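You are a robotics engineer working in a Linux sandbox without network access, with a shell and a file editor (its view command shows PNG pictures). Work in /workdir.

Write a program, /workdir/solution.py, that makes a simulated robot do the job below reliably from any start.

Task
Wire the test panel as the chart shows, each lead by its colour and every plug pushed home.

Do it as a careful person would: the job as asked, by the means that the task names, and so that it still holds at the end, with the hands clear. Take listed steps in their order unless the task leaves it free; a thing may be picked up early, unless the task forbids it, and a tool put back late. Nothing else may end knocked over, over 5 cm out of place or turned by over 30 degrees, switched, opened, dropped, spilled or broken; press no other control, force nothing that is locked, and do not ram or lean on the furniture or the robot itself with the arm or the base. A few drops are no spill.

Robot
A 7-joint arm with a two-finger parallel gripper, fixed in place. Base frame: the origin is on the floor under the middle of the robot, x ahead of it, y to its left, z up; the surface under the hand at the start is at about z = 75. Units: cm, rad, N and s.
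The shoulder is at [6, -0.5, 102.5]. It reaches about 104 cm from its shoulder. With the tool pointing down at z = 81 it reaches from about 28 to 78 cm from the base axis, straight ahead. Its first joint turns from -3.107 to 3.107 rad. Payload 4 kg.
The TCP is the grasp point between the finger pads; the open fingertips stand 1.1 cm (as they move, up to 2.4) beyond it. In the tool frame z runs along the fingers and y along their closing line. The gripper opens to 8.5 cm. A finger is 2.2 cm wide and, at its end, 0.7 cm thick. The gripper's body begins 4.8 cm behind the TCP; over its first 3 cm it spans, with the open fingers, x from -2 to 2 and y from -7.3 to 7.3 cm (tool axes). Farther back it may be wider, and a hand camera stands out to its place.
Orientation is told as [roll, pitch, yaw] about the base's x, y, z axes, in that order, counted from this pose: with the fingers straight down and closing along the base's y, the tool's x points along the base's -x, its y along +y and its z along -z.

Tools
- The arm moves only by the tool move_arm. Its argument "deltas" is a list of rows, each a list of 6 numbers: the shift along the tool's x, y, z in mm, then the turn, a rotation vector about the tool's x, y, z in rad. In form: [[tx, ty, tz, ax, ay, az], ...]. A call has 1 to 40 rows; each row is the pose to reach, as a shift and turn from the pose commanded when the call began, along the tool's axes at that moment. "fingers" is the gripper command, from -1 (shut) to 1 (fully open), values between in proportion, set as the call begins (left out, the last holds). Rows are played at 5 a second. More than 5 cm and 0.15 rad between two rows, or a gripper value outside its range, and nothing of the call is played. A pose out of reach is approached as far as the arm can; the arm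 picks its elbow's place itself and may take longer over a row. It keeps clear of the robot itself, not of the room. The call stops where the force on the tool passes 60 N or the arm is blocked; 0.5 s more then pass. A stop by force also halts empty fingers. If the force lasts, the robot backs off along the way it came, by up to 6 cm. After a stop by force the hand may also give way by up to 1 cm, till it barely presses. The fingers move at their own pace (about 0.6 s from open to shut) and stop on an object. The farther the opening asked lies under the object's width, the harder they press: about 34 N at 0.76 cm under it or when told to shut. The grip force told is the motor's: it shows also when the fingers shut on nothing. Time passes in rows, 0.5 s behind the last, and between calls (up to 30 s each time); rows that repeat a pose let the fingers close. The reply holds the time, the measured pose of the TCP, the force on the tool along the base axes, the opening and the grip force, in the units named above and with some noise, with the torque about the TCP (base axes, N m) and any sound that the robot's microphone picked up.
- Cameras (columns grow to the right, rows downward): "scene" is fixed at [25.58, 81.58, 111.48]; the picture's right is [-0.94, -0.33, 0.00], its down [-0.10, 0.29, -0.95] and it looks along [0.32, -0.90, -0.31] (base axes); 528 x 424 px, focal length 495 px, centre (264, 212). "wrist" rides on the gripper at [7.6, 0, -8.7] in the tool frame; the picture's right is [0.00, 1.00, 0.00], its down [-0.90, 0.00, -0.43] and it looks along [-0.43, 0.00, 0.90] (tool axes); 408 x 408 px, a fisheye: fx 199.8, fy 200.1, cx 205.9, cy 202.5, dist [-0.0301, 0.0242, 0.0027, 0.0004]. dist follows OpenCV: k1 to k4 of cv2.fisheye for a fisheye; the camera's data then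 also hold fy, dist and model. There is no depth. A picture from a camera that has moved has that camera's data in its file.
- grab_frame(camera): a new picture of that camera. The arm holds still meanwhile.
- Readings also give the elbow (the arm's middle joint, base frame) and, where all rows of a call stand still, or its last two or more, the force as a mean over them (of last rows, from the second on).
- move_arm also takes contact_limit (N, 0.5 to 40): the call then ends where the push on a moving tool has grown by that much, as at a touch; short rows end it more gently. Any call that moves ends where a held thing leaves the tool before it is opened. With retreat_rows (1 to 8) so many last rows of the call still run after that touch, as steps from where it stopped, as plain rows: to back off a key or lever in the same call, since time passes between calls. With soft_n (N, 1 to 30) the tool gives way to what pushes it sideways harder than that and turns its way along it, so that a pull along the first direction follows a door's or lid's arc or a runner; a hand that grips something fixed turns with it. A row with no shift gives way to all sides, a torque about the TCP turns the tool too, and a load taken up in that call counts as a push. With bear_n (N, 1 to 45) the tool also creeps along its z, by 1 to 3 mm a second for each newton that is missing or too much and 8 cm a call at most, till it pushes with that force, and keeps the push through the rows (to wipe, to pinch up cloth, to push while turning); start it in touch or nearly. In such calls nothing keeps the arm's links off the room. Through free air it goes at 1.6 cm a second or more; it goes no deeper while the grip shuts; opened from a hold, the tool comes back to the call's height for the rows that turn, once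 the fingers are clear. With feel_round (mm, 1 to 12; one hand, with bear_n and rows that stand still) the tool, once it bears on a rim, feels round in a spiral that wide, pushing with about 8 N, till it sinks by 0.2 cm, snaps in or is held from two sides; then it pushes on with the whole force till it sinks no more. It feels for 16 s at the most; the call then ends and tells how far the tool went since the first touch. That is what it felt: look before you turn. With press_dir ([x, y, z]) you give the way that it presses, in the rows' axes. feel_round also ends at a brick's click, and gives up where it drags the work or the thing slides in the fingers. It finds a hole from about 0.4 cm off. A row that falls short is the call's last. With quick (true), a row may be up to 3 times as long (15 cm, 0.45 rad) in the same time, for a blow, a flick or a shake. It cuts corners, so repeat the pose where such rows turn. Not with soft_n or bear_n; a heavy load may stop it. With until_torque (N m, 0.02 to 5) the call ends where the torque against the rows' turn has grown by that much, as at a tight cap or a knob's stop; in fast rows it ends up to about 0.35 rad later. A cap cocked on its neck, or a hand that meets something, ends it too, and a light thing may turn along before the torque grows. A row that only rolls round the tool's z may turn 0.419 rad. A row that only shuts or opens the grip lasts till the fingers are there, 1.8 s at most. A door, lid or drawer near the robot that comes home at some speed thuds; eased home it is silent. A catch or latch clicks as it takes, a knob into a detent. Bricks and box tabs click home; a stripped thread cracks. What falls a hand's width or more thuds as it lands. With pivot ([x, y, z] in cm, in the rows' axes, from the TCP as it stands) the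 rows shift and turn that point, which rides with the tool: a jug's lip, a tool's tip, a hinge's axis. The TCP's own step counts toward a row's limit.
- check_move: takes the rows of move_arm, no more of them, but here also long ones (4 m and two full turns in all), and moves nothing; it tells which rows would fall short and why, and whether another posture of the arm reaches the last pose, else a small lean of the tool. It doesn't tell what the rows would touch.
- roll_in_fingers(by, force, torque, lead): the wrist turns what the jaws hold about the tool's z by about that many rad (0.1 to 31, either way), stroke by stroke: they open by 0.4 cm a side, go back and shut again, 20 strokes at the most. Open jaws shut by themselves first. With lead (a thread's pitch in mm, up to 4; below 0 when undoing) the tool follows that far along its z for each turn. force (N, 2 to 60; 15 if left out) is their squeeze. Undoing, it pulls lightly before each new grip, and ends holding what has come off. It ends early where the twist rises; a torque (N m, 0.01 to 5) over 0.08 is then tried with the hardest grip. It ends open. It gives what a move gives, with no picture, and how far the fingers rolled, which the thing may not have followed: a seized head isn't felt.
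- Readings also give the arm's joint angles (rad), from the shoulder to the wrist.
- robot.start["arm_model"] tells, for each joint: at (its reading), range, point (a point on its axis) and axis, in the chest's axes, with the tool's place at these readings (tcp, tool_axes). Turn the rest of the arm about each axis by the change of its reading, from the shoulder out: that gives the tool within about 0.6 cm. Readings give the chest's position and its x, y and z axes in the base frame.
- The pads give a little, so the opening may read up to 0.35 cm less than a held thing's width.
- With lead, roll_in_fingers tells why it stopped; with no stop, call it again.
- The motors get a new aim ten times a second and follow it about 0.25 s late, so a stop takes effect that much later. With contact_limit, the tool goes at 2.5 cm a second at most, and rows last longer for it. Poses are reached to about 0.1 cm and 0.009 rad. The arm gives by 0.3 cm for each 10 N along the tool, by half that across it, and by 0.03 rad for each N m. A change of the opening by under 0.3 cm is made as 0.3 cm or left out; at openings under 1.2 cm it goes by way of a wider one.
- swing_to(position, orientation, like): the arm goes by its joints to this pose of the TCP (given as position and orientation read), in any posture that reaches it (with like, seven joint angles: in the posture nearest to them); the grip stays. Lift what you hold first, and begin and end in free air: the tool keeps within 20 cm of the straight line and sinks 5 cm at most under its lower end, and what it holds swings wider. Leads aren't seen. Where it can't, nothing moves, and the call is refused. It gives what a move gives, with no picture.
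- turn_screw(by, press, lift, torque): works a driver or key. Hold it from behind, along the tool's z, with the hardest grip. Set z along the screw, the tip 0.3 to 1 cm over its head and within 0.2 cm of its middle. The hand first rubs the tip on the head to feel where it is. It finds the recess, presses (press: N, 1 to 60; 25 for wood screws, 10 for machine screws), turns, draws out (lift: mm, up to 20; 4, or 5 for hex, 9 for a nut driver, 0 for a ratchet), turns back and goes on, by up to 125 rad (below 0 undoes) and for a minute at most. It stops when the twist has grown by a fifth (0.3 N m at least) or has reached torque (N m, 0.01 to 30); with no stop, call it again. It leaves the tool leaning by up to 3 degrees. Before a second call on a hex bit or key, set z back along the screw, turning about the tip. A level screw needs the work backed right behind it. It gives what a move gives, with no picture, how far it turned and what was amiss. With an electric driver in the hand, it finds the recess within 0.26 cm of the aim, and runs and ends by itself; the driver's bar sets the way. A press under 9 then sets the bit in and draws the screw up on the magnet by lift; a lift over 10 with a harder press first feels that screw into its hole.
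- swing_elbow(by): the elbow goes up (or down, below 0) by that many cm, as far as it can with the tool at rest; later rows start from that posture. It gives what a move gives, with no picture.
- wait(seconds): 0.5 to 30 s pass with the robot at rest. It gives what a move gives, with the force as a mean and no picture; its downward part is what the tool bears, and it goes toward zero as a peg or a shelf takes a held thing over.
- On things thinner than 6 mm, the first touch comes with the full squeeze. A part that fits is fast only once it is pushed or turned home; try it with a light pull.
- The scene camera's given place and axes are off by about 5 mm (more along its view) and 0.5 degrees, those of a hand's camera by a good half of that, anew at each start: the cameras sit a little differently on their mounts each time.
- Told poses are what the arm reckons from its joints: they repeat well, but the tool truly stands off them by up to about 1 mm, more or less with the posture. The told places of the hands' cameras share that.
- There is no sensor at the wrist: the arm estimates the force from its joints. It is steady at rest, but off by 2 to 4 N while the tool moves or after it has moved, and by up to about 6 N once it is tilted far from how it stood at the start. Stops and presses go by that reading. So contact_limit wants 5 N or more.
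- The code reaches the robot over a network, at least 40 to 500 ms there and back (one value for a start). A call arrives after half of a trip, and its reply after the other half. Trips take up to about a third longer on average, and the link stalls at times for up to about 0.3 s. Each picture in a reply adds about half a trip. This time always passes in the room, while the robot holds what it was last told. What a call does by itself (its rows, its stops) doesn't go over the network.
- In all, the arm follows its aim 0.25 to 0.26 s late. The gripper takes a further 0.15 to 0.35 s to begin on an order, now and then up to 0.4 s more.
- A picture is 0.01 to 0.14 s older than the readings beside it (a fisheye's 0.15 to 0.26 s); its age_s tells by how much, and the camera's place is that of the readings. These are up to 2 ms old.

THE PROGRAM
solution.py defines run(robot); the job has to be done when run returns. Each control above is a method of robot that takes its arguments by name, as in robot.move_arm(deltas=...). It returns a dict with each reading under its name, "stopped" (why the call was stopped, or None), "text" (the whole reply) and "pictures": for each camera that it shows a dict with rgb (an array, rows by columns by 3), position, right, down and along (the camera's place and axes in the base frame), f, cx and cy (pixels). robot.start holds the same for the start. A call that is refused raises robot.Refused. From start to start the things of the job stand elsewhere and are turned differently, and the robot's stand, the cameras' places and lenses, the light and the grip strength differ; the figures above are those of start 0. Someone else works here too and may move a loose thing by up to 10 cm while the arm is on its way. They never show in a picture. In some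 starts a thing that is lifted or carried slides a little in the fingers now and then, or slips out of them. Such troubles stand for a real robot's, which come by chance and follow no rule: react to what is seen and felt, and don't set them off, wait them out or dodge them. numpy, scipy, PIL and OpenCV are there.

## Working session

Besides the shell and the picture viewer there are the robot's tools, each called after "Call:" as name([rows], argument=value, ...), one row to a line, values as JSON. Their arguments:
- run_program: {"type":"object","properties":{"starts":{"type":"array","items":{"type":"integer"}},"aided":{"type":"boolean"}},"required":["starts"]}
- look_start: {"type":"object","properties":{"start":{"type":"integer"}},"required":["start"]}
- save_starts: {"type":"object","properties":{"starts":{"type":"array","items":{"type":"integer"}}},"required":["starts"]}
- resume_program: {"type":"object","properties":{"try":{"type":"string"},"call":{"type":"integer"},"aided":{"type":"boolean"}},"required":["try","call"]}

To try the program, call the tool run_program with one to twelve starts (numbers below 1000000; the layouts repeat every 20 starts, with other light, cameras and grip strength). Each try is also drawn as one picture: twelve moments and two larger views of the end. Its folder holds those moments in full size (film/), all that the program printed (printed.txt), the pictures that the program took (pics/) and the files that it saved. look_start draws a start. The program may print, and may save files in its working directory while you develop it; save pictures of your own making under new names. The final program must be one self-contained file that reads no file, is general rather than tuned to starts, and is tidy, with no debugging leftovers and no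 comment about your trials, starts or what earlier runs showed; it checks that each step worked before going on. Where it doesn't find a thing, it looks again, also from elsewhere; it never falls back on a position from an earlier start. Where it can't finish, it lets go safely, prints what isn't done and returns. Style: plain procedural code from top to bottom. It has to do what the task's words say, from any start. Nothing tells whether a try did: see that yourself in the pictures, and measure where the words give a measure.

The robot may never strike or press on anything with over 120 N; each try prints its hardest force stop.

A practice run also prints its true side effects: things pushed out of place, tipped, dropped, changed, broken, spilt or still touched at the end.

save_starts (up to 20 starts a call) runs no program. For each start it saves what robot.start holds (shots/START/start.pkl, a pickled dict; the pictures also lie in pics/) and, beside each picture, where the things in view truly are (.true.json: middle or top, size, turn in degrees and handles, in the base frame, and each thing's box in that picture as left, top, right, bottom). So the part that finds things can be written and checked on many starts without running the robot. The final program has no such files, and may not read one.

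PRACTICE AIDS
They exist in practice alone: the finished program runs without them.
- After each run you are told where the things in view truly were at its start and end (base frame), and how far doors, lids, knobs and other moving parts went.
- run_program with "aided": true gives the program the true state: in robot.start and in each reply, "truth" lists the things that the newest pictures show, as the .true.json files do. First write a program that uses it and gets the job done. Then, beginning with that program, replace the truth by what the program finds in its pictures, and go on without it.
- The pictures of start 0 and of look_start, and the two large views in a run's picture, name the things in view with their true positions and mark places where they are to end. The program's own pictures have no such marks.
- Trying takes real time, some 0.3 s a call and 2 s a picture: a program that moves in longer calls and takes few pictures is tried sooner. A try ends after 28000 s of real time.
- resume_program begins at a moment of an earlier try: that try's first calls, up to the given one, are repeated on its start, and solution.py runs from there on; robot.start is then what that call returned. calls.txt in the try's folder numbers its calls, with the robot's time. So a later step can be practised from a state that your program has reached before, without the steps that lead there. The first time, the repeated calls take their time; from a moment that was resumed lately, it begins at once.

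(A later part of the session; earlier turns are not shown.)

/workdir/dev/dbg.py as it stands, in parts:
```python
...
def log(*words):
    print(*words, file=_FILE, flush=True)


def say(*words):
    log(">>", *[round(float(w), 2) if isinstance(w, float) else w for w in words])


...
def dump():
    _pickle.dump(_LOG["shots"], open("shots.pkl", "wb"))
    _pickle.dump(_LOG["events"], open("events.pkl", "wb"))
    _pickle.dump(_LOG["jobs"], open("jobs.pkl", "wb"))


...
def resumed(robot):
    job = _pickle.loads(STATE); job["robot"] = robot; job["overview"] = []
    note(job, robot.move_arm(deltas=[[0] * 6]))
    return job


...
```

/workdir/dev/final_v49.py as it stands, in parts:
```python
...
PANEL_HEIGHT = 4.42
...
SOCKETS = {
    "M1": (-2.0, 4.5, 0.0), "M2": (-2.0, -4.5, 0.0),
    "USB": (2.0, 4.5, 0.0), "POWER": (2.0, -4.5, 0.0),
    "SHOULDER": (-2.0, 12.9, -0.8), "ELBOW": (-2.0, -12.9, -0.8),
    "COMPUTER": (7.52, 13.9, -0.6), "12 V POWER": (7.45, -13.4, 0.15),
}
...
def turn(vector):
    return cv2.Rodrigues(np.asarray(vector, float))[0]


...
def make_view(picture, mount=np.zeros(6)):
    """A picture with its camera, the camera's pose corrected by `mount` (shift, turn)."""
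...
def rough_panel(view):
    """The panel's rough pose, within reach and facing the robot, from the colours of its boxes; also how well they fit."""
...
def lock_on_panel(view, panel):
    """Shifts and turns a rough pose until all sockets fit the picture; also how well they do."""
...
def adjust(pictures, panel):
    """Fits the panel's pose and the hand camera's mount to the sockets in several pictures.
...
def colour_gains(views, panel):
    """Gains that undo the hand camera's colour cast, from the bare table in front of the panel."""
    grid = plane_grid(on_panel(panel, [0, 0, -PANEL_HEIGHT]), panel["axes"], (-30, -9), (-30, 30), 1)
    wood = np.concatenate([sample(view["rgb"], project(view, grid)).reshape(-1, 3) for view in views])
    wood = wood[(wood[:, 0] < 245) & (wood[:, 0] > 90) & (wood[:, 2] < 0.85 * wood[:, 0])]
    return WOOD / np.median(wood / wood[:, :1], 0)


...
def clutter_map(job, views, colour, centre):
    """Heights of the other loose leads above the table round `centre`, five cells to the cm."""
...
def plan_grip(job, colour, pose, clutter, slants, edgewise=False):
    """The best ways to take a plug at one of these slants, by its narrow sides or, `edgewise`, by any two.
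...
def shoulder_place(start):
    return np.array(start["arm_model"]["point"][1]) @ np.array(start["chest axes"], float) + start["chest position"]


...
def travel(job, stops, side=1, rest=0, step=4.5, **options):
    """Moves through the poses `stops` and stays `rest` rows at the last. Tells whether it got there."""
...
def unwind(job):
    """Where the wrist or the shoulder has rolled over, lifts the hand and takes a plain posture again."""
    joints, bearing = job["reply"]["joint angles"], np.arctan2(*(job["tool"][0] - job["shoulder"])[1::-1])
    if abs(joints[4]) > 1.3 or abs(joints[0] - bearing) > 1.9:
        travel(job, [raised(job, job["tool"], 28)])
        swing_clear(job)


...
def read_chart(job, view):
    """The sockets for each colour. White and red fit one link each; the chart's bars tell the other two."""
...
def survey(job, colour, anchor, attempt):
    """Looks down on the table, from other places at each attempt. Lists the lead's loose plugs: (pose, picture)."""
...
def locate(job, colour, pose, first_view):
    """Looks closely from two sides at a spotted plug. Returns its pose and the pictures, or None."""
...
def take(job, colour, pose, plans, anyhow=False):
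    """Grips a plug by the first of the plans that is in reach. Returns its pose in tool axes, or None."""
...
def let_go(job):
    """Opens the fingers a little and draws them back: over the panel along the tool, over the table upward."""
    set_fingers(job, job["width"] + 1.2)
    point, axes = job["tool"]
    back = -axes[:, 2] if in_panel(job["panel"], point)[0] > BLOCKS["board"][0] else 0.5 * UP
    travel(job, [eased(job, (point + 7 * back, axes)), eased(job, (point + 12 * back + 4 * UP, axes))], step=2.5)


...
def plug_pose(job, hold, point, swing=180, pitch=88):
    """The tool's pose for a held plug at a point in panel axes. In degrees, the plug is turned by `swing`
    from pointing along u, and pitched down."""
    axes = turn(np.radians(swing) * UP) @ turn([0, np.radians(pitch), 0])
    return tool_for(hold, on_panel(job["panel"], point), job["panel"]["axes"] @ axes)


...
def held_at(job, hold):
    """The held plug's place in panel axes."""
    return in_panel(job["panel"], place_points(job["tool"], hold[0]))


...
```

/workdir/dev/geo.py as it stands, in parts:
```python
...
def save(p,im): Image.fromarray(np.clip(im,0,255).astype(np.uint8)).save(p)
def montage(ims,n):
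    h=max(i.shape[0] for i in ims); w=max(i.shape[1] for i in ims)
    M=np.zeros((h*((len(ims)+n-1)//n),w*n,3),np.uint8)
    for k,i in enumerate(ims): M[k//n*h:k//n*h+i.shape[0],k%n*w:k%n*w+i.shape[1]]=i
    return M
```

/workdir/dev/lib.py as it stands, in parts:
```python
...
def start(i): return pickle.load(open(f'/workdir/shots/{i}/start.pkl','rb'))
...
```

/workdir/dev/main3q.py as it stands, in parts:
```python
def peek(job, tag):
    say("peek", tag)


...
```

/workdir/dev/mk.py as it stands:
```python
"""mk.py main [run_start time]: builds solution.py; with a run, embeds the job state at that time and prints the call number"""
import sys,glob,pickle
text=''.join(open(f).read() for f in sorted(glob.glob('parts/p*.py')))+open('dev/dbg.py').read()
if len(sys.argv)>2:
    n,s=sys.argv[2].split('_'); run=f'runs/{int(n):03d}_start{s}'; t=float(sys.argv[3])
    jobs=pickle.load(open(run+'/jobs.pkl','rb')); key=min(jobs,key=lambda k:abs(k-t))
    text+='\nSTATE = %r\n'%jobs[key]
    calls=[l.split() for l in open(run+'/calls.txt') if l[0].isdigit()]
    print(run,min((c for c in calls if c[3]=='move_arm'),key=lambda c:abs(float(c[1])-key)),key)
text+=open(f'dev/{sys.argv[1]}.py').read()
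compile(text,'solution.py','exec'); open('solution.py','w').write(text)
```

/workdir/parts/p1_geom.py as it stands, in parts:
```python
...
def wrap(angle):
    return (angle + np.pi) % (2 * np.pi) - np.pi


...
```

```bash
cd /workdir && cat dev/dbg.py | cut -c1-220; cat dev/lib.py | head -40; cat dev/lk.py
```

```text
# ---- development only
import pickle as _pickle, re, traceback
_LOG = {"shots": [], "events": [], "truth": []}
_look, _note = look, note
_FILE = open("log.txt", "w")
np.set_printoptions(precision=2, suppress=True, linewidth=200)


def log(*words):
    print(*words, file=_FILE, flush=True)


def say(*words):
    log(">>", *[round(float(w), 2) if isinstance(w, float) else w for w in words])


def _keep(job, c, reply):
    c = dict(c); c["truth"] = reply.get("truth"); c["pose"] = job["tool"]; c["gains"] = job.get("gains")
    c["width"] = job["reply"]["width"]; c["mount"] = job["mount"]; c["panel"] = job.get("panel"); c["time"] = job["reply"]["time"]
    _LOG["shots"].append(c); _LOG["truth"] = reply.get("truth") or []
    job["calls"] = job.get("calls", 0) + 1
    return c


def look(job):
    reply = job["robot"].grab_frame(camera="wrist")
    c = _keep(job, reply["pictures"]["wrist"], reply)
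    log(">> [shot %d]" % (len(_LOG["shots"]) - 1))
    view = make_view(c, job["mount"]); view["n"] = len(_LOG["shots"]) - 1
    return view


def peek(job, tag):
    reply = job["robot"].grab_frame(camera="scene")
    _keep(job, reply["pictures"]["scene"], reply)
    h = np.degrees(np.arctan2(job["panel"]["axes"][1, 0], job["panel"]["axes"][0, 0]))
    say("[scene %d]" % (len(_LOG["shots"]) - 1), tag, "t%.0f" % job["reply"]["time"], *["%s y%d t%d;" % (in_panel(job["panel"], t["centre"]).round(1), (t["yaw"] - h + 90) % 180 - 90, t["tilt"])
        for t in _LOG["truth"] if t["name"] == job.get("colour", "") + " plug"])


def roll_of(pose):
    return int((np.degrees(Rotation.from_matrix(pose[1]).as_euler("xyz")[0]) + 90) % 180 - 90)


def report(job, colour, pose, tag, *more):
    L = PLUGS[colour]; c = place_points(pose, [(L["tip"][0] - L["grip"][0] - SLEEVE) / 2, 0, 0])
    ts = [t for t in _LOG["truth"] if t["name"] == colour + " plug"]
    _LOG["events"].append((tag, colour, pose, len(_LOG["shots"]) - 1))
    text = ""
    if ts:
        t = min(ts, key=lambda t: np.linalg.norm(c - t["centre"]))
        yaw = np.degrees(np.arctan2(pose[1][1, 1], pose[1][0, 1]))
        text = "err(d,w,n) %s yaw %.1f tilt %.1f" % ((c - t["centre"]) @ pose[1], (yaw - t["yaw"] + 90) % 180 - 90, np.degrees(np.arccos(abs(pose[1][2, 0]))) - t["tilt"])
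    say("  " + tag, in_panel(job["panel"], c).round(1), "rpy", np.degrees(Rotation.from_matrix(job["panel"]["axes"].T @ pose[1]).as_euler("xyz")).round(0) if abs(pose[1][2, 0]) < 0.99 else "", text, *more)


def note(job, reply):
    _note(job, reply)
    job["calls"] = job.get("calls", 0) + 1
    log("   t%.1f" % reply["time"], in_panel(job["panel"], reply["position"]) if job.get("panel") else "", np.round(reply["orientation"], 2), "F", reply["contact_force"], "w", reply["width"],
          "q", np.round(reply["joint angles"], 2), "el", reply["elbow"][2], reply.get("heard") or "", str(reply["stopped"] or "")[:170])
    return reply


def dump():
    _pickle.dump(_LOG["shots"], open("shots.pkl", "wb"))
    _pickle.dump(_LOG["events"], open("events.pkl", "wb"))
    _pickle.dump(_LOG["jobs"], open("jobs.pkl", "wb"))


_LOG["jobs"] = {}
_note2 = note


def note(job, reply):
    _note2(job, reply)
    _LOG["jobs"][round(reply["time"], 1)] = _pickle.dumps({k: v for k, v in job.items() if k not in ("robot", "reply", "overview")})
    return reply


def resumed(robot):
    job = _pickle.loads(STATE); job["robot"] = robot; job["overview"] = []
    note(job, robot.move_arm(deltas=[[0] * 6]))
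    return job


def check_hold(job, colour, hold):
    job["hold"] = hold
    view = look(job)
    report(job, colour, (place_points(job["tool"], hold[0]), job["tool"][1] @ hold[1]), "held", job["reply"]["width"])
import glob,pickle,json,sys,time
from geo import save,montage
for f in sorted(glob.glob('/workdir/parts/p*.py')): exec(compile(open(f).read(),f,'exec'))
def start(i): return pickle.load(open(f'/workdir/shots/{i}/start.pkl','rb'))
def rundir(n): return glob.glob(f'/workdir/runs/{n:03d}_*')[0]
def say(*a): print(*a)
import sys,json,glob,numpy as np,cv2
sys.path.insert(0,'.')
import solution as S
from PIL import Image
def load(p):
    d=json.load(open(p+'.json')); d['rgb']=np.array(Image.open(p+'.png').convert('RGB')); return d
if __name__=='__main__':
  for run in sys.argv[1:]:
    sc=load(run+'/pics/000_scene'); w=load(run+'/pics/002_wrist')
    p,s=S.rough_panel(S.make_view(sc))
    q,m=S.lock_on_panel(S.make_view(w),p)
    yaw=lambda a: np.degrees(np.arctan2(a['axes'][1,0],a['axes'][0,0]))
    print(run,p['at'].round(1),round(yaw(p),1),round(s,2),'->',q['at'].round(1),round(yaw(q),1),round(m,2))
```

```bash
cd /workdir && cat > dev/state.py <<'EOF'
"""state.py RUN_START seated...: job state of an unaided run from its pictures"""
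import sys,glob,json,pickle,numpy as np
sys.path.insert(0,'dev')
import final_v49 as S
from PIL import Image
def load(p):
    d=json.load(open(p+'.json')); d['rgb']=np.array(Image.open(p+'.png').convert('RGB')); return d
n,s=sys.argv[1].split('_'); run=f'runs/{int(n):03d}_start{s}'
fs=sorted(glob.glob(run+'/pics/*_wrist.png'),key=lambda f:int(f.split('/')[-1].split('_')[0]))[1:7]
pics=[load(f[:-4]) for f in fs]
p,_=S.rough_panel(S.make_view(load(run+'/pics/000_scene')))
views=[S.make_view(q) for q in pics]
p,m=S.lock_on_panel(views[0],p)
p,mount,c,e=S.adjust(pics,p)
st=pickle.load(open(f'shots/{200+int(s)%20}/start.pkl','rb'))
job={"shoulder":S.shoulder_place(st),"mount":mount,"heard":set(),"seated":set(S.SOCKETS)-set(sys.argv[2:]),"tried":np.zeros(3),"width":3.0,"rng":np.random.default_rng(0),
 "panel":p,"table":p['at'][2]-S.PANEL_HEIGHT,"gains":S.colour_gains(views,p),"misses":0,"laid":None}
job["leads"]=S.read_chart(job,views[4])
print(p['at'],m,c,e,job['leads'],job['shoulder'])
pickle.dump({0.0:pickle.dumps(job)},open(run+'/jobs.pkl','wb'))
EOF
python3 dev/state.py 58_306 M2; cat dev/show.py | head -30; sed -n '283,290p;342,348p;406,412p;968,974p' runs/058_start306/calls.txt | tr '\n' ';'
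cat > dev/m_s.py <<'EOF'


def upright_hold(job, hold):
    """The held plug's pose with its axes rolled so that its top faces the hand."""
    rolls = [hold[1] @ turn([k * np.pi / 2, 0, 0]) for k in range(4)]
    return hold[0], min(rolls, key=lambda axes: axes[2, 2])


def draw_taut(job, colour, hold, anchor, roll=0.0):
    u, v, w = SOCKETS[anchor]
    hold = upright_hold(job, hold)
    at = lambda ahead, height, pitch=0: plug_pose(job, hold, [u - ahead, v + 1, height], 180, pitch)
    travel(job, [at(17, 3), at(22, 3)], step=2, rest=2)
    peek(job, "near")
    travel(job, [at(34, 3)], step=0.4, contact_limit=6)
    say("taut", held_at(job, hold) - SOCKETS[anchor], job["reply"]["contact_force"], job["reply"]["width"], job["heard"])
    peek(job, "taut")
    reach = u - held_at(job, hold)[0]
    travel(job, [at(reach - 3, 0), at(reach - 4.5, 2.0 - PANEL_HEIGHT)], step=1)
    travel(job, [at(reach - 4.5, 1.0 - PANEL_HEIGHT)], step=0.5, contact_limit=8)
    peek(job, "down")
    let_go(job)


def run(robot):
    job = resumed(robot)
    colour, anchor = "yellow", "ELBOW"
    job["colour"] = colour
    try:
        for k in range(3):
            unwind(job)
            pose, view = survey(job, colour, anchor, 0)[0]
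            peek(job, "start")
            found = locate(job, colour, pose, view)
            if k == 2 or not found:
                break
            pose, clutter = found[0], clutter_map(job, found[1], colour, found[0][0])
            hold = take(job, colour, pose, plan_grip(job, colour, pose, clutter, (25, 12, 0), True), True)
            if hold:
                draw_taut(job, colour, hold, anchor)
    except Exception:
        log(traceback.format_exc()); print("CRASH")
    dump()
EOF
python3 dev/mk.py m_s 58_306 0
```

```text
[ 26.69516932 -61.57871338  79.42777545] 0.92499006 34 0.1168537078207521 {'white': ('USB', 'COMPUTER'), 'red': ('POWER', '12 V POWER'), 'blue': ('M1', 'SHOULDER'), 'yellow': ('ELBOW', 'M2')} [  5.53  -0.22 102.49]
import sys,glob,pickle; sys.path.insert(0,'dev')
from geo import *
a=sys.argv[1].split('_')
run=glob.glob(f'runs/{int(a[0]):03d}_'+('start'+a[1] if len(a)>1 else '*'))[0]
sh=pickle.load(open(run+'/shots.pkl','rb'))
idx=eval(sys.argv[2]) if len(sys.argv)>2 else range(len(sh))
ims=[]
for i in idx:
    im=sh[i]['rgb']
    if im.shape[1]>408: im=(255*(im[8:416,60:468]/255)**0.7).astype(np.uint8)
    im=im.copy(); cv2.putText(im,str(i),(2,14),0,.5,(255,255,0)); ims.append(im)
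save('pics/a.png',montage(ims,int(sys.argv[3]) if len(sys.argv)>3 else 4))
283 694.9 s move_arm;284 700.4 s move_arm;285 702.0 s move_arm;286 703.2 s move_arm;287 706.0 s move_arm;288 707.7 s move_arm;289 708.9 s move_arm;290 713.1 s move_arm;342 846.8 s move_arm;343 852.8 s move_arm;344 858.2 s move_arm;345 863.4 s move_arm;346 865.0 s move_arm;347 866.2 s move_arm;348 868.8 s move_arm;406 1022.6 s move_arm;407 1025.6 s move_arm;408 1027.0 s move_arm;409 1028.2 s move_arm;410 1030.9 s move_arm;411 1032.3 s move_arm;412 1033.5 s move_arm;968 2405.6 s grab_frame;969 2412.3 s move_arm;970 2418.1 s move_arm;971 2420.1 s move_arm;972 2422.9 s move_arm;973 2424.3 s move_arm;974 2425.6 s move_arm;runs/058_start306 ['2', '10.3', 's', 'move_arm'] 0.0
```

```bash
cd /workdir && python3 - <<'EOF'
import glob
run='runs/058_start306'
g=[l.split() for l in open(run+'/calls.txt') if 'grab_frame' in l]
fs=sorted(int(f.split('/')[-1].split('_')[0]) for f in glob.glob(run+'/pics/*_wrist.png'))[1:]
print(len(g),len(fs))
for a,b in zip(g,fs):
    if b in (253,288,316,346,410,436,482,628,653,681,972,1034,1089,1228,1334): print(b,a[:2])
EOF
```

```text
204 204
253 ['212', '508.6']
288 ['244', '586.5']
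316 ['270', '660.8']
346 ['298', '737.9']
410 ['358', '895.3']
436 ['383', '964.7']
482 ['427', '1071.6']
628 ['567', '1423.3']
653 ['592', '1491.8']
681 ['619', '1565.1']
972 ['903', '2226.4']
1034 ['964', '2398.5']
1089 ['1017', '2537.8']
1228 ['1154', '2895.9']
1334 ['1258', '3170.9']
```

Call:
resume_program(try="058_start306", call=296, aided=true)

```text
start 306: the program ran to its end; ended at 853 s after 65 calls; force stops 0; side effects: none; picture: runs/059_start306/film.png
truly, at the start (base frame, cm): blue lead middle [15.7, -37.0, 75.4]; blue plug middle [29.3, -31.1, 75.6], turned -66.0 degrees; blue plug middle [2.2, -43.2, 75.6], turned -66.0 degrees; yellow lead middle [40.7, -45.9, 75.4]; yellow plug middle [55.5, -45.6, 75.6], turned -89.0 degrees; yellow plug middle [25.9, -46.1, 75.6], turned -89.0 degrees; white lead middle [2.7, -50.8, 75.3]; white plug middle [17.3, -52.4, 75.4], turned -96.0 degrees; white plug middle [-11.9, -49.4, 75.4], turned -96.0 degrees; red lead middle [37.4, -40.7, 75.3]; red plug middle [52.1, -41.0, 75.5], turned -91.0 degrees; red plug middle [22.8, -40.3, 75.5], turned -91.0 degrees
truly, at the end (base frame, cm): blue lead middle [35.8, -62.4, 84.8]; blue plug middle [39.7, -59.6, 79.9], turned 180.0 degrees; blue plug middle [31.3, -59.6, 80.6], turned 180.0 degrees; yellow lead middle [13.3, -49.3, 79.5]; yellow plug middle [14.7, -35.8, 75.6], turned -5.0 degrees; yellow plug middle [13.9, -59.5, 80.2], turned 180.0 degrees; white lead middle [34.0, -69.0, 84.5]; white plug middle [40.7, -69.1, 80.2], turned 180.0 degrees; white plug middle [31.3, -63.6, 80.8], turned 179.0 degrees; red lead middle [19.8, -69.3, 85.1]; red plug middle [13.3, -69.1, 80.8], turned 91.0 degrees; red plug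 middle [22.3, -63.6, 80.8], turned 180.0 degrees; wiring chart middle [30.5, -84.4, 88.3], turned 178.0 degrees
```

```bash
cd /workdir && grep -a ">>" runs/059_start306/log.txt | cut -c1-200; python3 dev/show.py 59_306 "range(len(sh))" 6
```

```text
>> [shot 0]
>>   spotted yellow 0.54 [-16.38 -10.6   -3.82]
>>   spotted yellow 0.22 [ -9.63 -14.1   -3.82]
>> [scene 1] start t739 [-15.6 -11.   -3.5] y-24 t84; [ -2.  -12.9   0.4] y-89 t0;
>> [shot 2]
>> [shot 3]
>>   faces [-15.5 -11.2  -3.6] rpy [ 89.   7. 154.] err(d,w,n) [-0.15 -0.1  -0.1 ] yaw 5.4 tilt -0.9 [(4.1, 7, 0.98), (9.9, 36, 0.93), (2.7, 89, 0.98), (10.1, -37, 0.97)]
>>   plan 0.41 open 2.52 slant 25 up 0.99 stretch 55.48
>> [shot 4]
>>   confirm 0.99 0.08 [-0.03  0.54  0.04]
>>   gripped 1.19 short [0.01 0.03 0.04]
>> [shot 5]
>>   held [-15.8 -11.1   1.3] rpy [ 89.   6. 154.] err(d,w,n) [-0.1  -0.15 -0.03] yaw 2.1 tilt -1.4 1.19
>> [scene 6] near t769 [-22.9 -11.8   3. ] y29 t91; [ -2.  -12.9   0.4] y-89 t0;
>> taut [-29.52   0.98   3.91] [1.2, -4.1, -0.5] 1.19 set()
>> [scene 7] taut t774 [-30.5 -12.    3.2] y0 t91; [ -2.3 -12.8   0.7] y-89 t9;
>> [scene 8] down t777 [-25.9 -11.9  -3.3] y17 t91; [ -2.1 -12.8   0.8] y-89 t3;
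>> [shot 9]
>>   spotted yellow 0.68 [-26.26 -11.41  -3.82]
>>   spotted yellow 0.27 [ -9.63 -16.35  -3.82]
>>   spotted yellow 0.25 [-16.05 -13.5   -3.82]
>> [scene 10] start t788 [-25.6 -11.6  -3.8] y78 t90; [ -2.1 -12.8   0.8] y-89 t3;
>> [shot 11]
>> [shot 12]
>>   faces [-25.4 -11.7  -3.9] rpy [ -1.   2. 167.] err(d,w,n) [-0.11 -0.   -0.08] yaw -0.6 tilt -2.0 [(2.4, 0, 0.98), (4.6, 60, 0.92), (4.1, 84, 0.97), (6.9, -45, 0.89)]
>>   plan 0.4 open 2.8 slant 25 up 1.0 stretch 50.21
>> [shot 13]
>>   confirm 0.99 0.14 [-0.09  0.04  0.57]
>>   gripped 1.49 short [ 0.03 -0.    0.04]
>> [shot 14]
>>   held [-25.3 -11.7   1.2] rpy [ -0.   0. 168.] err(d,w,n) [-0.12  0.03  0.01] yaw 0.5 tilt -0.0 1.49
>> [scene 15] near t820 [-23.  -11.9   2.9] y-89 t90; [ -2.1 -12.8   0.8] y-89 t2;
>> taut [-29.51   0.97   3.91] [0.5, -2.9, -0.4] 1.49 set()
>> [scene 16] taut t825 [-30.4 -12.    3.1] y89 t90; [ -2.3 -12.8   0.7] y-89 t9;
>> [scene 17] down t828 [-25.9 -11.9  -3.4] y89 t90; [ -2.1 -12.8   0.8] y-89 t3;
>> [shot 18]
>>   spotted yellow 0.7 [-26.55 -12.    -3.82]
>>   spotted yellow 0.25 [ -9.88 -16.1   -3.82]
>>   spotted yellow 0.23 [-15.8  -13.25  -3.82]
>> [scene 19] start t839 [-25.8 -12.   -3.8] y85 t90; [ -2.1 -12.8   0.8] y-89 t3;
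>> [shot 20]
>> [shot 21]
>>   faces [-25.7 -12.1  -3.9] rpy [ -0.   2. 175.] err(d,w,n) [-0.06  0.03 -0.07] yaw -0.0 tilt -2.0 [(1.7, 0, 0.98), (4.0, 53, 0.92), (3.2, 84, 0.98), (4.8, -37, 0.89)]
```

View /workdir/pics/a.png

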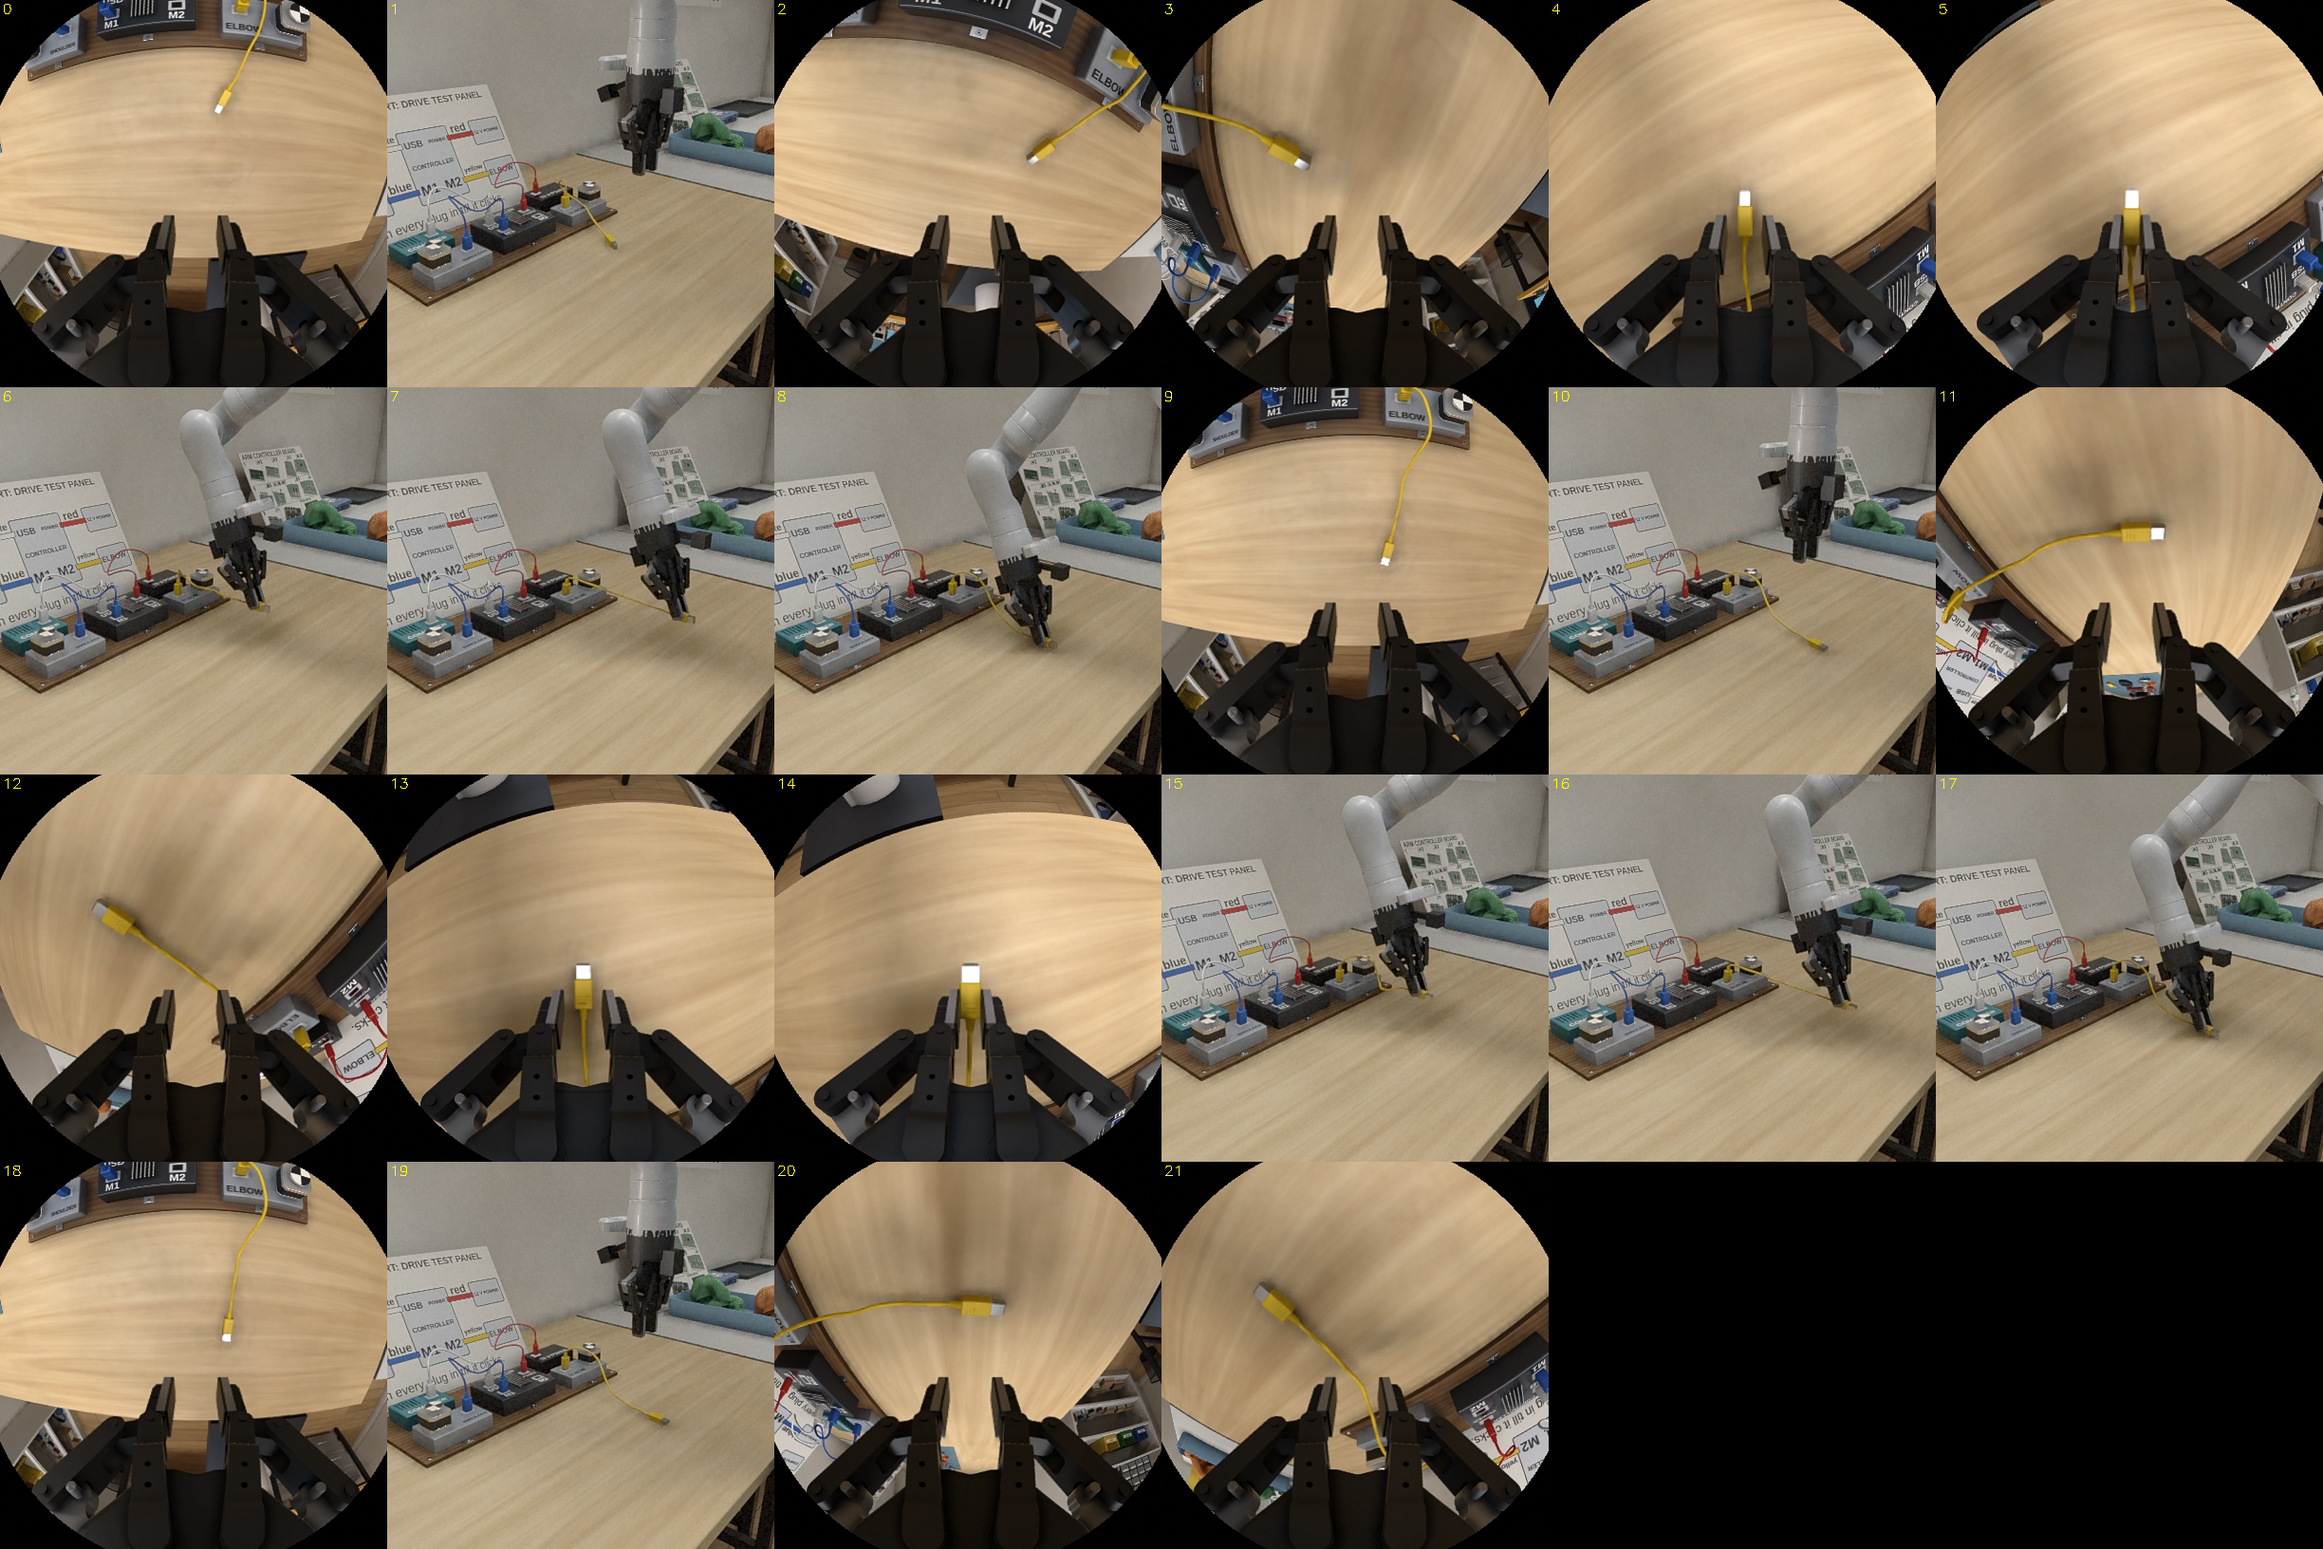

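```bash
cd /workdir && python3 - <<'EOF'
t=open('dev/m_s.py').read()
t=t.replace('def draw_taut(job, colour, hold, anchor, roll=0.0):','def draw_taut(job, colour, hold, anchor, far):')
t=t.replace('[at(34, 3)]','[at(far, 3)]').replace('    peek(job, "near")\n','').replace('    peek(job, "down")\n','')
t=t.replace('at(reach - 3, 0), at(reach - 4.5, 2.0 - PANEL_HEIGHT)','at(reach - 1.5, 0), at(reach - 3, 2.0 - PANEL_HEIGHT)').replace('at(reach - 4.5, 1.0 - PANEL_HEIGHT)','at(reach - 3, 1.0 - PANEL_HEIGHT)')
t=t.replace('draw_taut(job, colour, hold, anchor)\n','draw_taut(job, colour, hold, anchor, (26.5, 27.5, 28.3)[k])\n').replace('range(3)','range(4)').replace('k == 2','k == 3')
open('dev/m_s.py','w').write(t)
EOF
python3 dev/mk.py m_s 58_306 0; cat > dev/sv.py <<'EOF'
import sys,glob,pickle; sys.path.insert(0,'dev')
from geo import *
import re
a=sys.argv[1].split('_')
run=glob.glob(f'runs/{int(a[0]):03d}_'+('start'+a[1] if len(a)>1 else '*'))[0]
sh=pickle.load(open(run+'/shots.pkl','rb'))
ims=[]
for i,s in enumerate(sh):
    im=s['rgb']
    if im.shape[1]>408: im=(255*(im[120:360,120:360]/255)**0.7).astype(np.uint8) if len(sys.argv)<3 else None
    elif abs(s['position'][2]-104.2)<0.6: im=im[0:240,84:324]
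    else: im=None
    if im is None: continue
    im=im.copy(); cv2.putText(im,str(i),(2,14),0,.5,(255,255,0)); ims.append(im)
save('pics/a.png',montage(ims,6))
EOF
```

```text
runs/058_start306 ['2', '10.3', 's', 'move_arm'] 0.0
```

Call:
resume_program(try="058_start306", call=901, aided=true)

```text
start 306: the program ran to its end; ended at 2379 s after 84 calls; force stops 1, the hardest at 60 N; side effects: none; picture: runs/060_start306/film.png
truly, at the start (base frame, cm): blue lead middle [15.7, -37.0, 75.4]; blue plug middle [29.3, -31.1, 75.6], turned -66.0 degrees; blue plug middle [2.2, -43.2, 75.6], turned -66.0 degrees; yellow lead middle [40.7, -45.9, 75.4]; yellow plug middle [55.5, -45.6, 75.6], turned -89.0 degrees; yellow plug middle [25.9, -46.1, 75.6], turned -89.0 degrees; white lead middle [2.7, -50.8, 75.3]; white plug middle [17.3, -52.4, 75.4], turned -96.0 degrees; white plug middle [-11.9, -49.4, 75.4], turned -96.0 degrees; red lead middle [37.4, -40.7, 75.3]; red plug middle [52.1, -41.0, 75.5], turned -91.0 degrees; red plug middle [22.8, -40.3, 75.5], turned -91.0 degrees
truly, at the end (base frame, cm): blue lead middle [35.8, -62.4, 84.8]; blue plug middle [39.7, -59.6, 79.9], turned 180.0 degrees; blue plug middle [31.3, -59.6, 80.6], turned 180.0 degrees; yellow lead middle [13.7, -49.9, 80.6]; yellow plug middle [14.7, -37.5, 75.9], turned 155.0 degrees; yellow plug middle [13.9, -59.5, 79.9], turned -180.0 degrees; white lead middle [34.0, -69.0, 84.5]; white plug middle [40.7, -69.1, 80.2], turned 180.0 degrees; white plug middle [31.3, -63.6, 80.8], turned 179.0 degrees; red lead middle [19.8, -69.3, 85.1]; red plug middle [13.3, -69.1, 80.8], turned 91.0 degrees; red plug middle [22.3, -63.6, 80.8], turned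 180.0 degrees; wiring chart middle [30.5, -84.4, 88.3], turned 178.0 degrees
```

```bash
cd /workdir && grep -a ">>" runs/060_start306/log.txt | grep -av "shot\|spotted\|confirm" | cut -c1-130; python3 dev/sv.py 60_306
```

```text
>> [scene 1] start t2227 [-12.8  -1.9  -3.7] y-3 t90; [ -2.  -12.8   0.5] y-89 t1;
>>   faces [-13.   -2.1  -3.5] rpy [86. -0. 77.] err(d,w,n) [-0.25  0.2  -0.15] yaw -5.6 tilt -0.2 [(3.3, 9, 0.91), (3.4, 10, 0.86
>>   plan 0.4 open 2.52 slant 25 up 1.0 stretch 43.6
>>   gripped 1.19 short [-0.01  0.04  0.01]
>>   held [-13.1  -2.1   1.4] rpy [86.  0. 77.] err(d,w,n) [-0.23  0.15 -0.05] yaw 3.4 tilt -0.1 1.19
>> taut [-26.51   0.99   3.82] [1.3, -0.8, -1.7] 1.19 set()
>> [scene 5] taut t2254 [-27.5 -12.    2.9] y21 t89; [ -2.1 -12.8   0.5] y-89 t2;
>> [scene 7] start t2268 [-22.4 -12.   -3.5] y66 t90; [ -2.1 -12.8   0.5] y-89 t2;
>>   faces [-22.3 -12.2  -3.6] rpy [ 79.   1. 156.] err(d,w,n) [-0.07 -0.09 -0.11] yaw -6.4 tilt -1.2 [(3.1, -4, 0.95), (2.0, 78, 
>>   plan 1.6 open 2.52 slant 25 up 1.0 stretch 50.58
>>   gripped 1.19 short [ 0.03  0.   -0.05]
>>   held [-22.4 -12.3   1.4] rpy [ 86.   1. 156.] err(d,w,n) [-0.1   0.   -0.01] yaw -4.2 tilt -0.0 1.19
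>> taut [-27.37   1.06   3.76] [0.4, -1.6, -0.2] 1.19 set()
>> [scene 12] taut t2302 [-28.4 -11.9   3. ] y-72 t90; [ -2.1 -12.8   0.5] y-89 t3;
>> [scene 14] start t2316 [-23.6 -12.   -3.5] y68 t90; [ -2.1 -12.8   0.5] y-89 t3;
>>   faces [-23.5 -12.1  -3.5] rpy [ 60.   1. 158.] err(d,w,n) [-0.05  0.08 -0.06] yaw -1.6 tilt -0.6 [(3.2, -7, 0.91), (2.2, 59, 
>>   plan 4.54 open 2.52 slant 25 up 0.96 stretch 47.6
>>   gripped 1.19 short [-0.04  0.03 -0.02]
>>   held [-23.9 -12.6   1.4] rpy [ 74.   1. 158.] err(d,w,n) [ 0.01 -0.14 -0.02] yaw -7.7 tilt -2.7 1.19
>> taut [-28.19   1.11   3.78] [1.4, -3.6, -0.9] 1.19 set()
>> [scene 19] taut t2350 [-29.  -11.8   3.1] y-40 t92; [ -2.1 -12.8   0.5] y-89 t4;
>> [scene 21] start t2364 [-24.1 -12.   -3.5] y65 t90; [ -2.1 -12.8   0.5] y-89 t2;
>>   faces [-24.  -12.1  -3.4] rpy [ 45.   0. 154.] err(d,w,n) [-0.06  0.11  0.01] yaw -0.7 tilt -0.0 [(2.7, -16, 0.96), (1.6, 44,
```

View /workdir/pics/a.png

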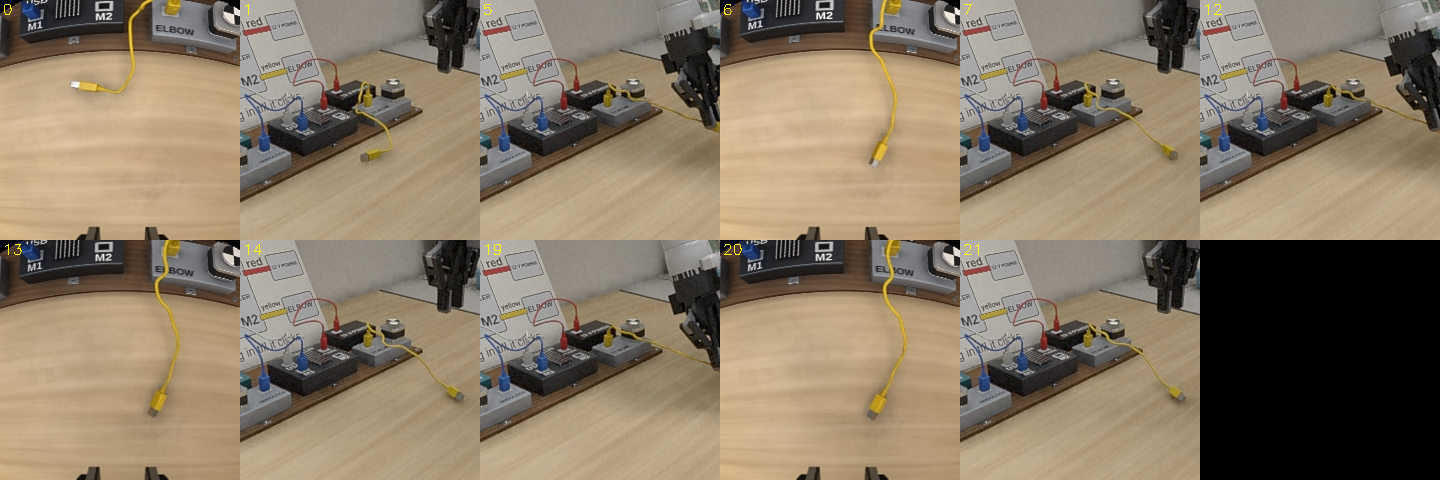

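```bash
cd /workdir && cat > dev/m_s.py <<'EOF'


def draw_out(job, hold, anchor, twist, far=28.2, back=2.5, rest=0.5):
    u, v, _ = SOCKETS[anchor]
    upright = min((hold[1] @ turn([k * np.pi / 2, 0, 0]) for k in range(4)), key=lambda axes: axes[2, 2])
    stops = [plug_pose(job, (hold[0], upright @ turn([-share * twist, 0, 0])), [u - ahead, v + 1, height], 180, 0)
             for ahead, height, share in ((17, 3, 0), (far - 3, 3, 1), (far, 3, 1), (far - back / 2, 0, rest), (far - back, 2.4 - PANEL_HEIGHT, rest), (far - back, 1.2 - PANEL_HEIGHT, rest))]
    travel(job, stops[:2], step=2, rest=2)
    travel(job, stops[2:3], step=0.4, rest=3, contact_limit=6)
    say("taut", held_at(job, hold) - SOCKETS[anchor], job["reply"]["contact_force"], job["reply"]["width"], job["heard"])
    peek(job, "taut")
    travel(job, stops[3:5], step=1)
    travel(job, stops[5:], step=0.5, contact_limit=8)
    let_go(job)


def run(robot):
    job = resumed(robot)
    colour, anchor = "yellow", "ELBOW"
    job["colour"] = colour
    try:
        for k in range(4):
            unwind(job)
            pose, view = survey(job, colour, anchor, 0)[0]
            peek(job, "start")
            found = locate(job, colour, pose, view)
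            if k == 3 or not found:
                break
            pose, clutter = found[0], clutter_map(job, found[1], colour, found[0][0])
            roll = wrap(2 * np.arctan2(pose[1][2, 1], pose[1][2, 2])) / 2
            if abs(roll) < 0.5:
                break
            hold = take(job, colour, pose, plan_grip(job, colour, pose, clutter, (25, 12, 0), True), True)
            if hold:
                draw_out(job, hold, anchor, -0.9 * np.sign(roll))
    except Exception:
        log(traceback.format_exc()); print("CRASH")
    dump()
EOF
python3 dev/mk.py m_s 58_306 0
```

```text
runs/058_start306 ['2', '10.3', 's', 'move_arm'] 0.0
```

Call:
resume_program(try="058_start306", call=901, aided=true)

```text
start 306: the program ran to its end; ended at 2283 s after 32 calls; force stops 0; side effects: none; picture: runs/061_start306/film.png
truly, at the start (base frame, cm): blue lead middle [15.7, -37.0, 75.4]; blue plug middle [29.3, -31.1, 75.6], turned -66.0 degrees; blue plug middle [2.2, -43.2, 75.6], turned -66.0 degrees; yellow lead middle [40.7, -45.9, 75.4]; yellow plug middle [55.5, -45.6, 75.6], turned -89.0 degrees; yellow plug middle [25.9, -46.1, 75.6], turned -89.0 degrees; white lead middle [2.7, -50.8, 75.3]; white plug middle [17.3, -52.4, 75.4], turned -96.0 degrees; white plug middle [-11.9, -49.4, 75.4], turned -96.0 degrees; red lead middle [37.4, -40.7, 75.3]; red plug middle [52.1, -41.0, 75.5], turned -91.0 degrees; red plug middle [22.8, -40.3, 75.5], turned -91.0 degrees
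truly, at the end (base frame, cm): blue lead middle [35.8, -62.4, 84.8]; blue plug middle [39.7, -59.6, 79.9], turned 180.0 degrees; blue plug middle [31.3, -59.6, 80.6], turned 180.0 degrees; yellow lead middle [13.9, -49.9, 80.4]; yellow plug middle [14.7, -37.2, 75.6], turned 171.0 degrees; yellow plug middle [13.9, -59.5, 79.9], turned -180.0 degrees; white lead middle [34.0, -69.0, 84.5]; white plug middle [40.7, -69.1, 80.2], turned 180.0 degrees; white plug middle [31.3, -63.6, 80.8], turned 179.0 degrees; red lead middle [19.8, -69.3, 85.1]; red plug middle [13.3, -69.1, 80.8], turned 91.0 degrees; red plug middle [22.3, -63.6, 80.8], turned 180.0 degrees; wiring chart middle [30.5, -84.4, 88.3], turned 178.0 degrees
```

```bash
cd /workdir; grep -a ">>" runs/061_start306/log.txt | grep -av "shot\|spotted\|confirm" | cut -c1-110; python3 dev/sv.py 61_306
```

```text
>> [scene 1] start t2227 [-12.8  -1.9  -3.7] y-3 t90; [ -2.  -12.8   0.5] y-89 t1;
>>   faces [-13.   -2.1  -3.6] rpy [86. -0. 77.] err(d,w,n) [-0.25  0.19 -0.13] yaw -5.4 tilt -0.2 [(3.0, 9, 0
>>   plan 0.4 open 2.52 slant 25 up 1.0 stretch 43.65
>>   gripped 1.19 short [ 0.02  0.01 -0.01]
>>   held [-13.2  -2.1   1.5] rpy [86.  0. 77.] err(d,w,n) [-0.23  0.15 -0.01] yaw 3.5 tilt -0.1 1.19
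>> taut [-28.21   0.99   3.82] [2.1, -2.1, -1.0] 1.19 set()
>> [scene 5] taut t2254 [-29.2 -11.9   3. ] y-89 t90; [ -2.1 -12.8   0.5] y-89 t4;
>> [scene 7] start t2270 [-24.4 -12.   -3.8] y81 t90; [ -2.1 -12.8   0.5] y-89 t2;
>>   faces [-24.3 -12.1  -3.9] rpy [  0.   1. 171.] err(d,w,n) [-0.08  0.07 -0.07] yaw -0.5 tilt -0.6 [(1.5, 0
```

View /workdir/pics/a.png

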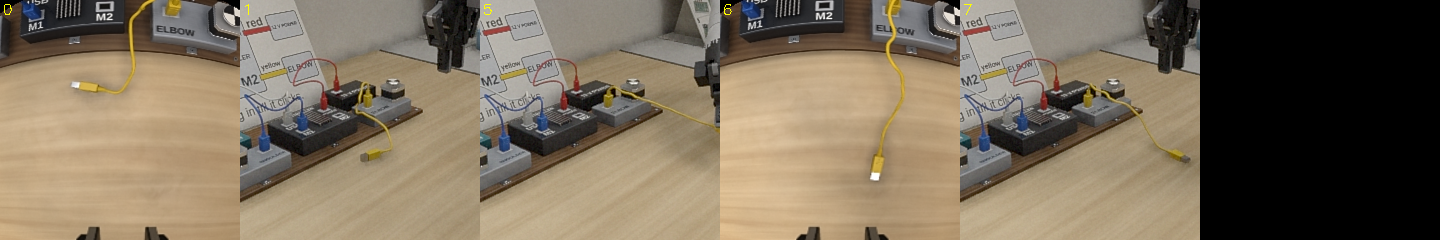

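```bash
cd /workdir && python3 - <<'EOF'
import re,glob
for f in sorted(glob.glob('runs/0[3-5]*/log.txt')):
    t=open(f,errors='ignore').read()
    for p in t.split('>> ===== ')[1:]:
        if "['" not in p.split('\n')[0] or 'regrip' in p: continue
        fa=re.findall(r'faces \[(.*?)\] rpy (\[.*?\]) err\(d,w,n\) (\[.*?\]) yaw (\S+) tilt (\S+) (\[.*\])',p)
        for a in fa:
            m=max(float(x) for x in re.findall(r', (-?[\d.]+)\)',a[5]))
            err=max(abs(float(x)) for x in a[2].strip('[]').split())
            if m<0.76 and (err<2 or m>0.5): print(f[5:17],p.split()[0],a[0],a[1],'err',err,a[3],a[4],'match',m)
EOF
sed -n 195,262p parts/p6_job.py | head -5; grep -n "" parts/p4_plan.py | sed -n 118,146p | head -3
```

```text
033_start12/ red -8.9 -3.2 -2.8 [ -2.  39. 161.] err 4.47 90.0 -25.5 match 0.57
033_start7/l yellow  -8.7 -10.6  -2.7 [ 61.  38. 136.] err 5.45 -53.5 -30.2 match 0.58
036_start22/ red -7.9 -2.3 -2.1 [-41.  41. 147.] err 5.44 -70.5 -27.9 match 0.64
036_start25/ yellow -7.9 -1.9 -2.5 [ -0. -25.   3.] err 0.22 22.7 13.6 match 0.59
041_start18/ white -12.6  -0.4  -3.4 [106.  13. -79.] err 0.51 -73.1 5.9 match 0.75
045_start5/l yellow -7.9 -2.  -2.5 [ -9. -21.   7.] err 0.18 12.1 19.0 match 0.7
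045_start5/l yellow -7.8 -2.1 -2.3 [155. -43.  10.] err 0.35 0.5 -2.7 match 0.72
045_start5/l yellow -7.7 -2.1 -2.5 [153. -41.  12.] err 0.32 1.7 -0.7 match 0.62
057_start221 white -14.1  -0.5  -3.1 [ 86.  29. 177.] err 0.11 5.6 -3.0 match 0.71
057_start221 white -14.3  -0.2  -2.8 [ 88.  22. 172.] err 0.24 -1.0 4.5 match 0.7
057_start221 white -14.1  -0.4  -3.1 [ 84.  30. 177.] err 0.11 9.9 -3.7 match 0.71
057_start221 white -15.1   9.2  -3.1 [ 70.  25. 153.] err 0.07 -1.8 -2.8 match 0.74
057_start221 white -11.3   2.6  -3.3 [ -25.  -37. -119.] err 0.22 -35.1 -13.2 match 0.75
        travel(job, lift + [(point + 6 * UP + 1.5 * ahead, axes)], step=3)
        travel(job, hop_to(job, (tool[0] - 22 * forward + 25 * UP, tool[1]), 28), rest=6, step=3)
    if tool:
        travel(job, [(tool[0] + 2.5 * UP, tool[1])], step=2)
        travel(job, [tool], step=0.5, contact_limit=8)
118:        cost += 12 * max(0, (heights[cells[:, 0], cells[:, 1]] - points[:, 2] + job["table"]).max())
119:        cost += 2 * max(0, 1 - room) + 2 * max(0, 0.5 - floor) * (sink > 0) + 0.4 * max(0, stretch(job, tool) - 70)
120:        plans.append({"cost": cost, "tool": tool, "away": away, "opening": 2 * (across + play), "width": 2 * across,
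```

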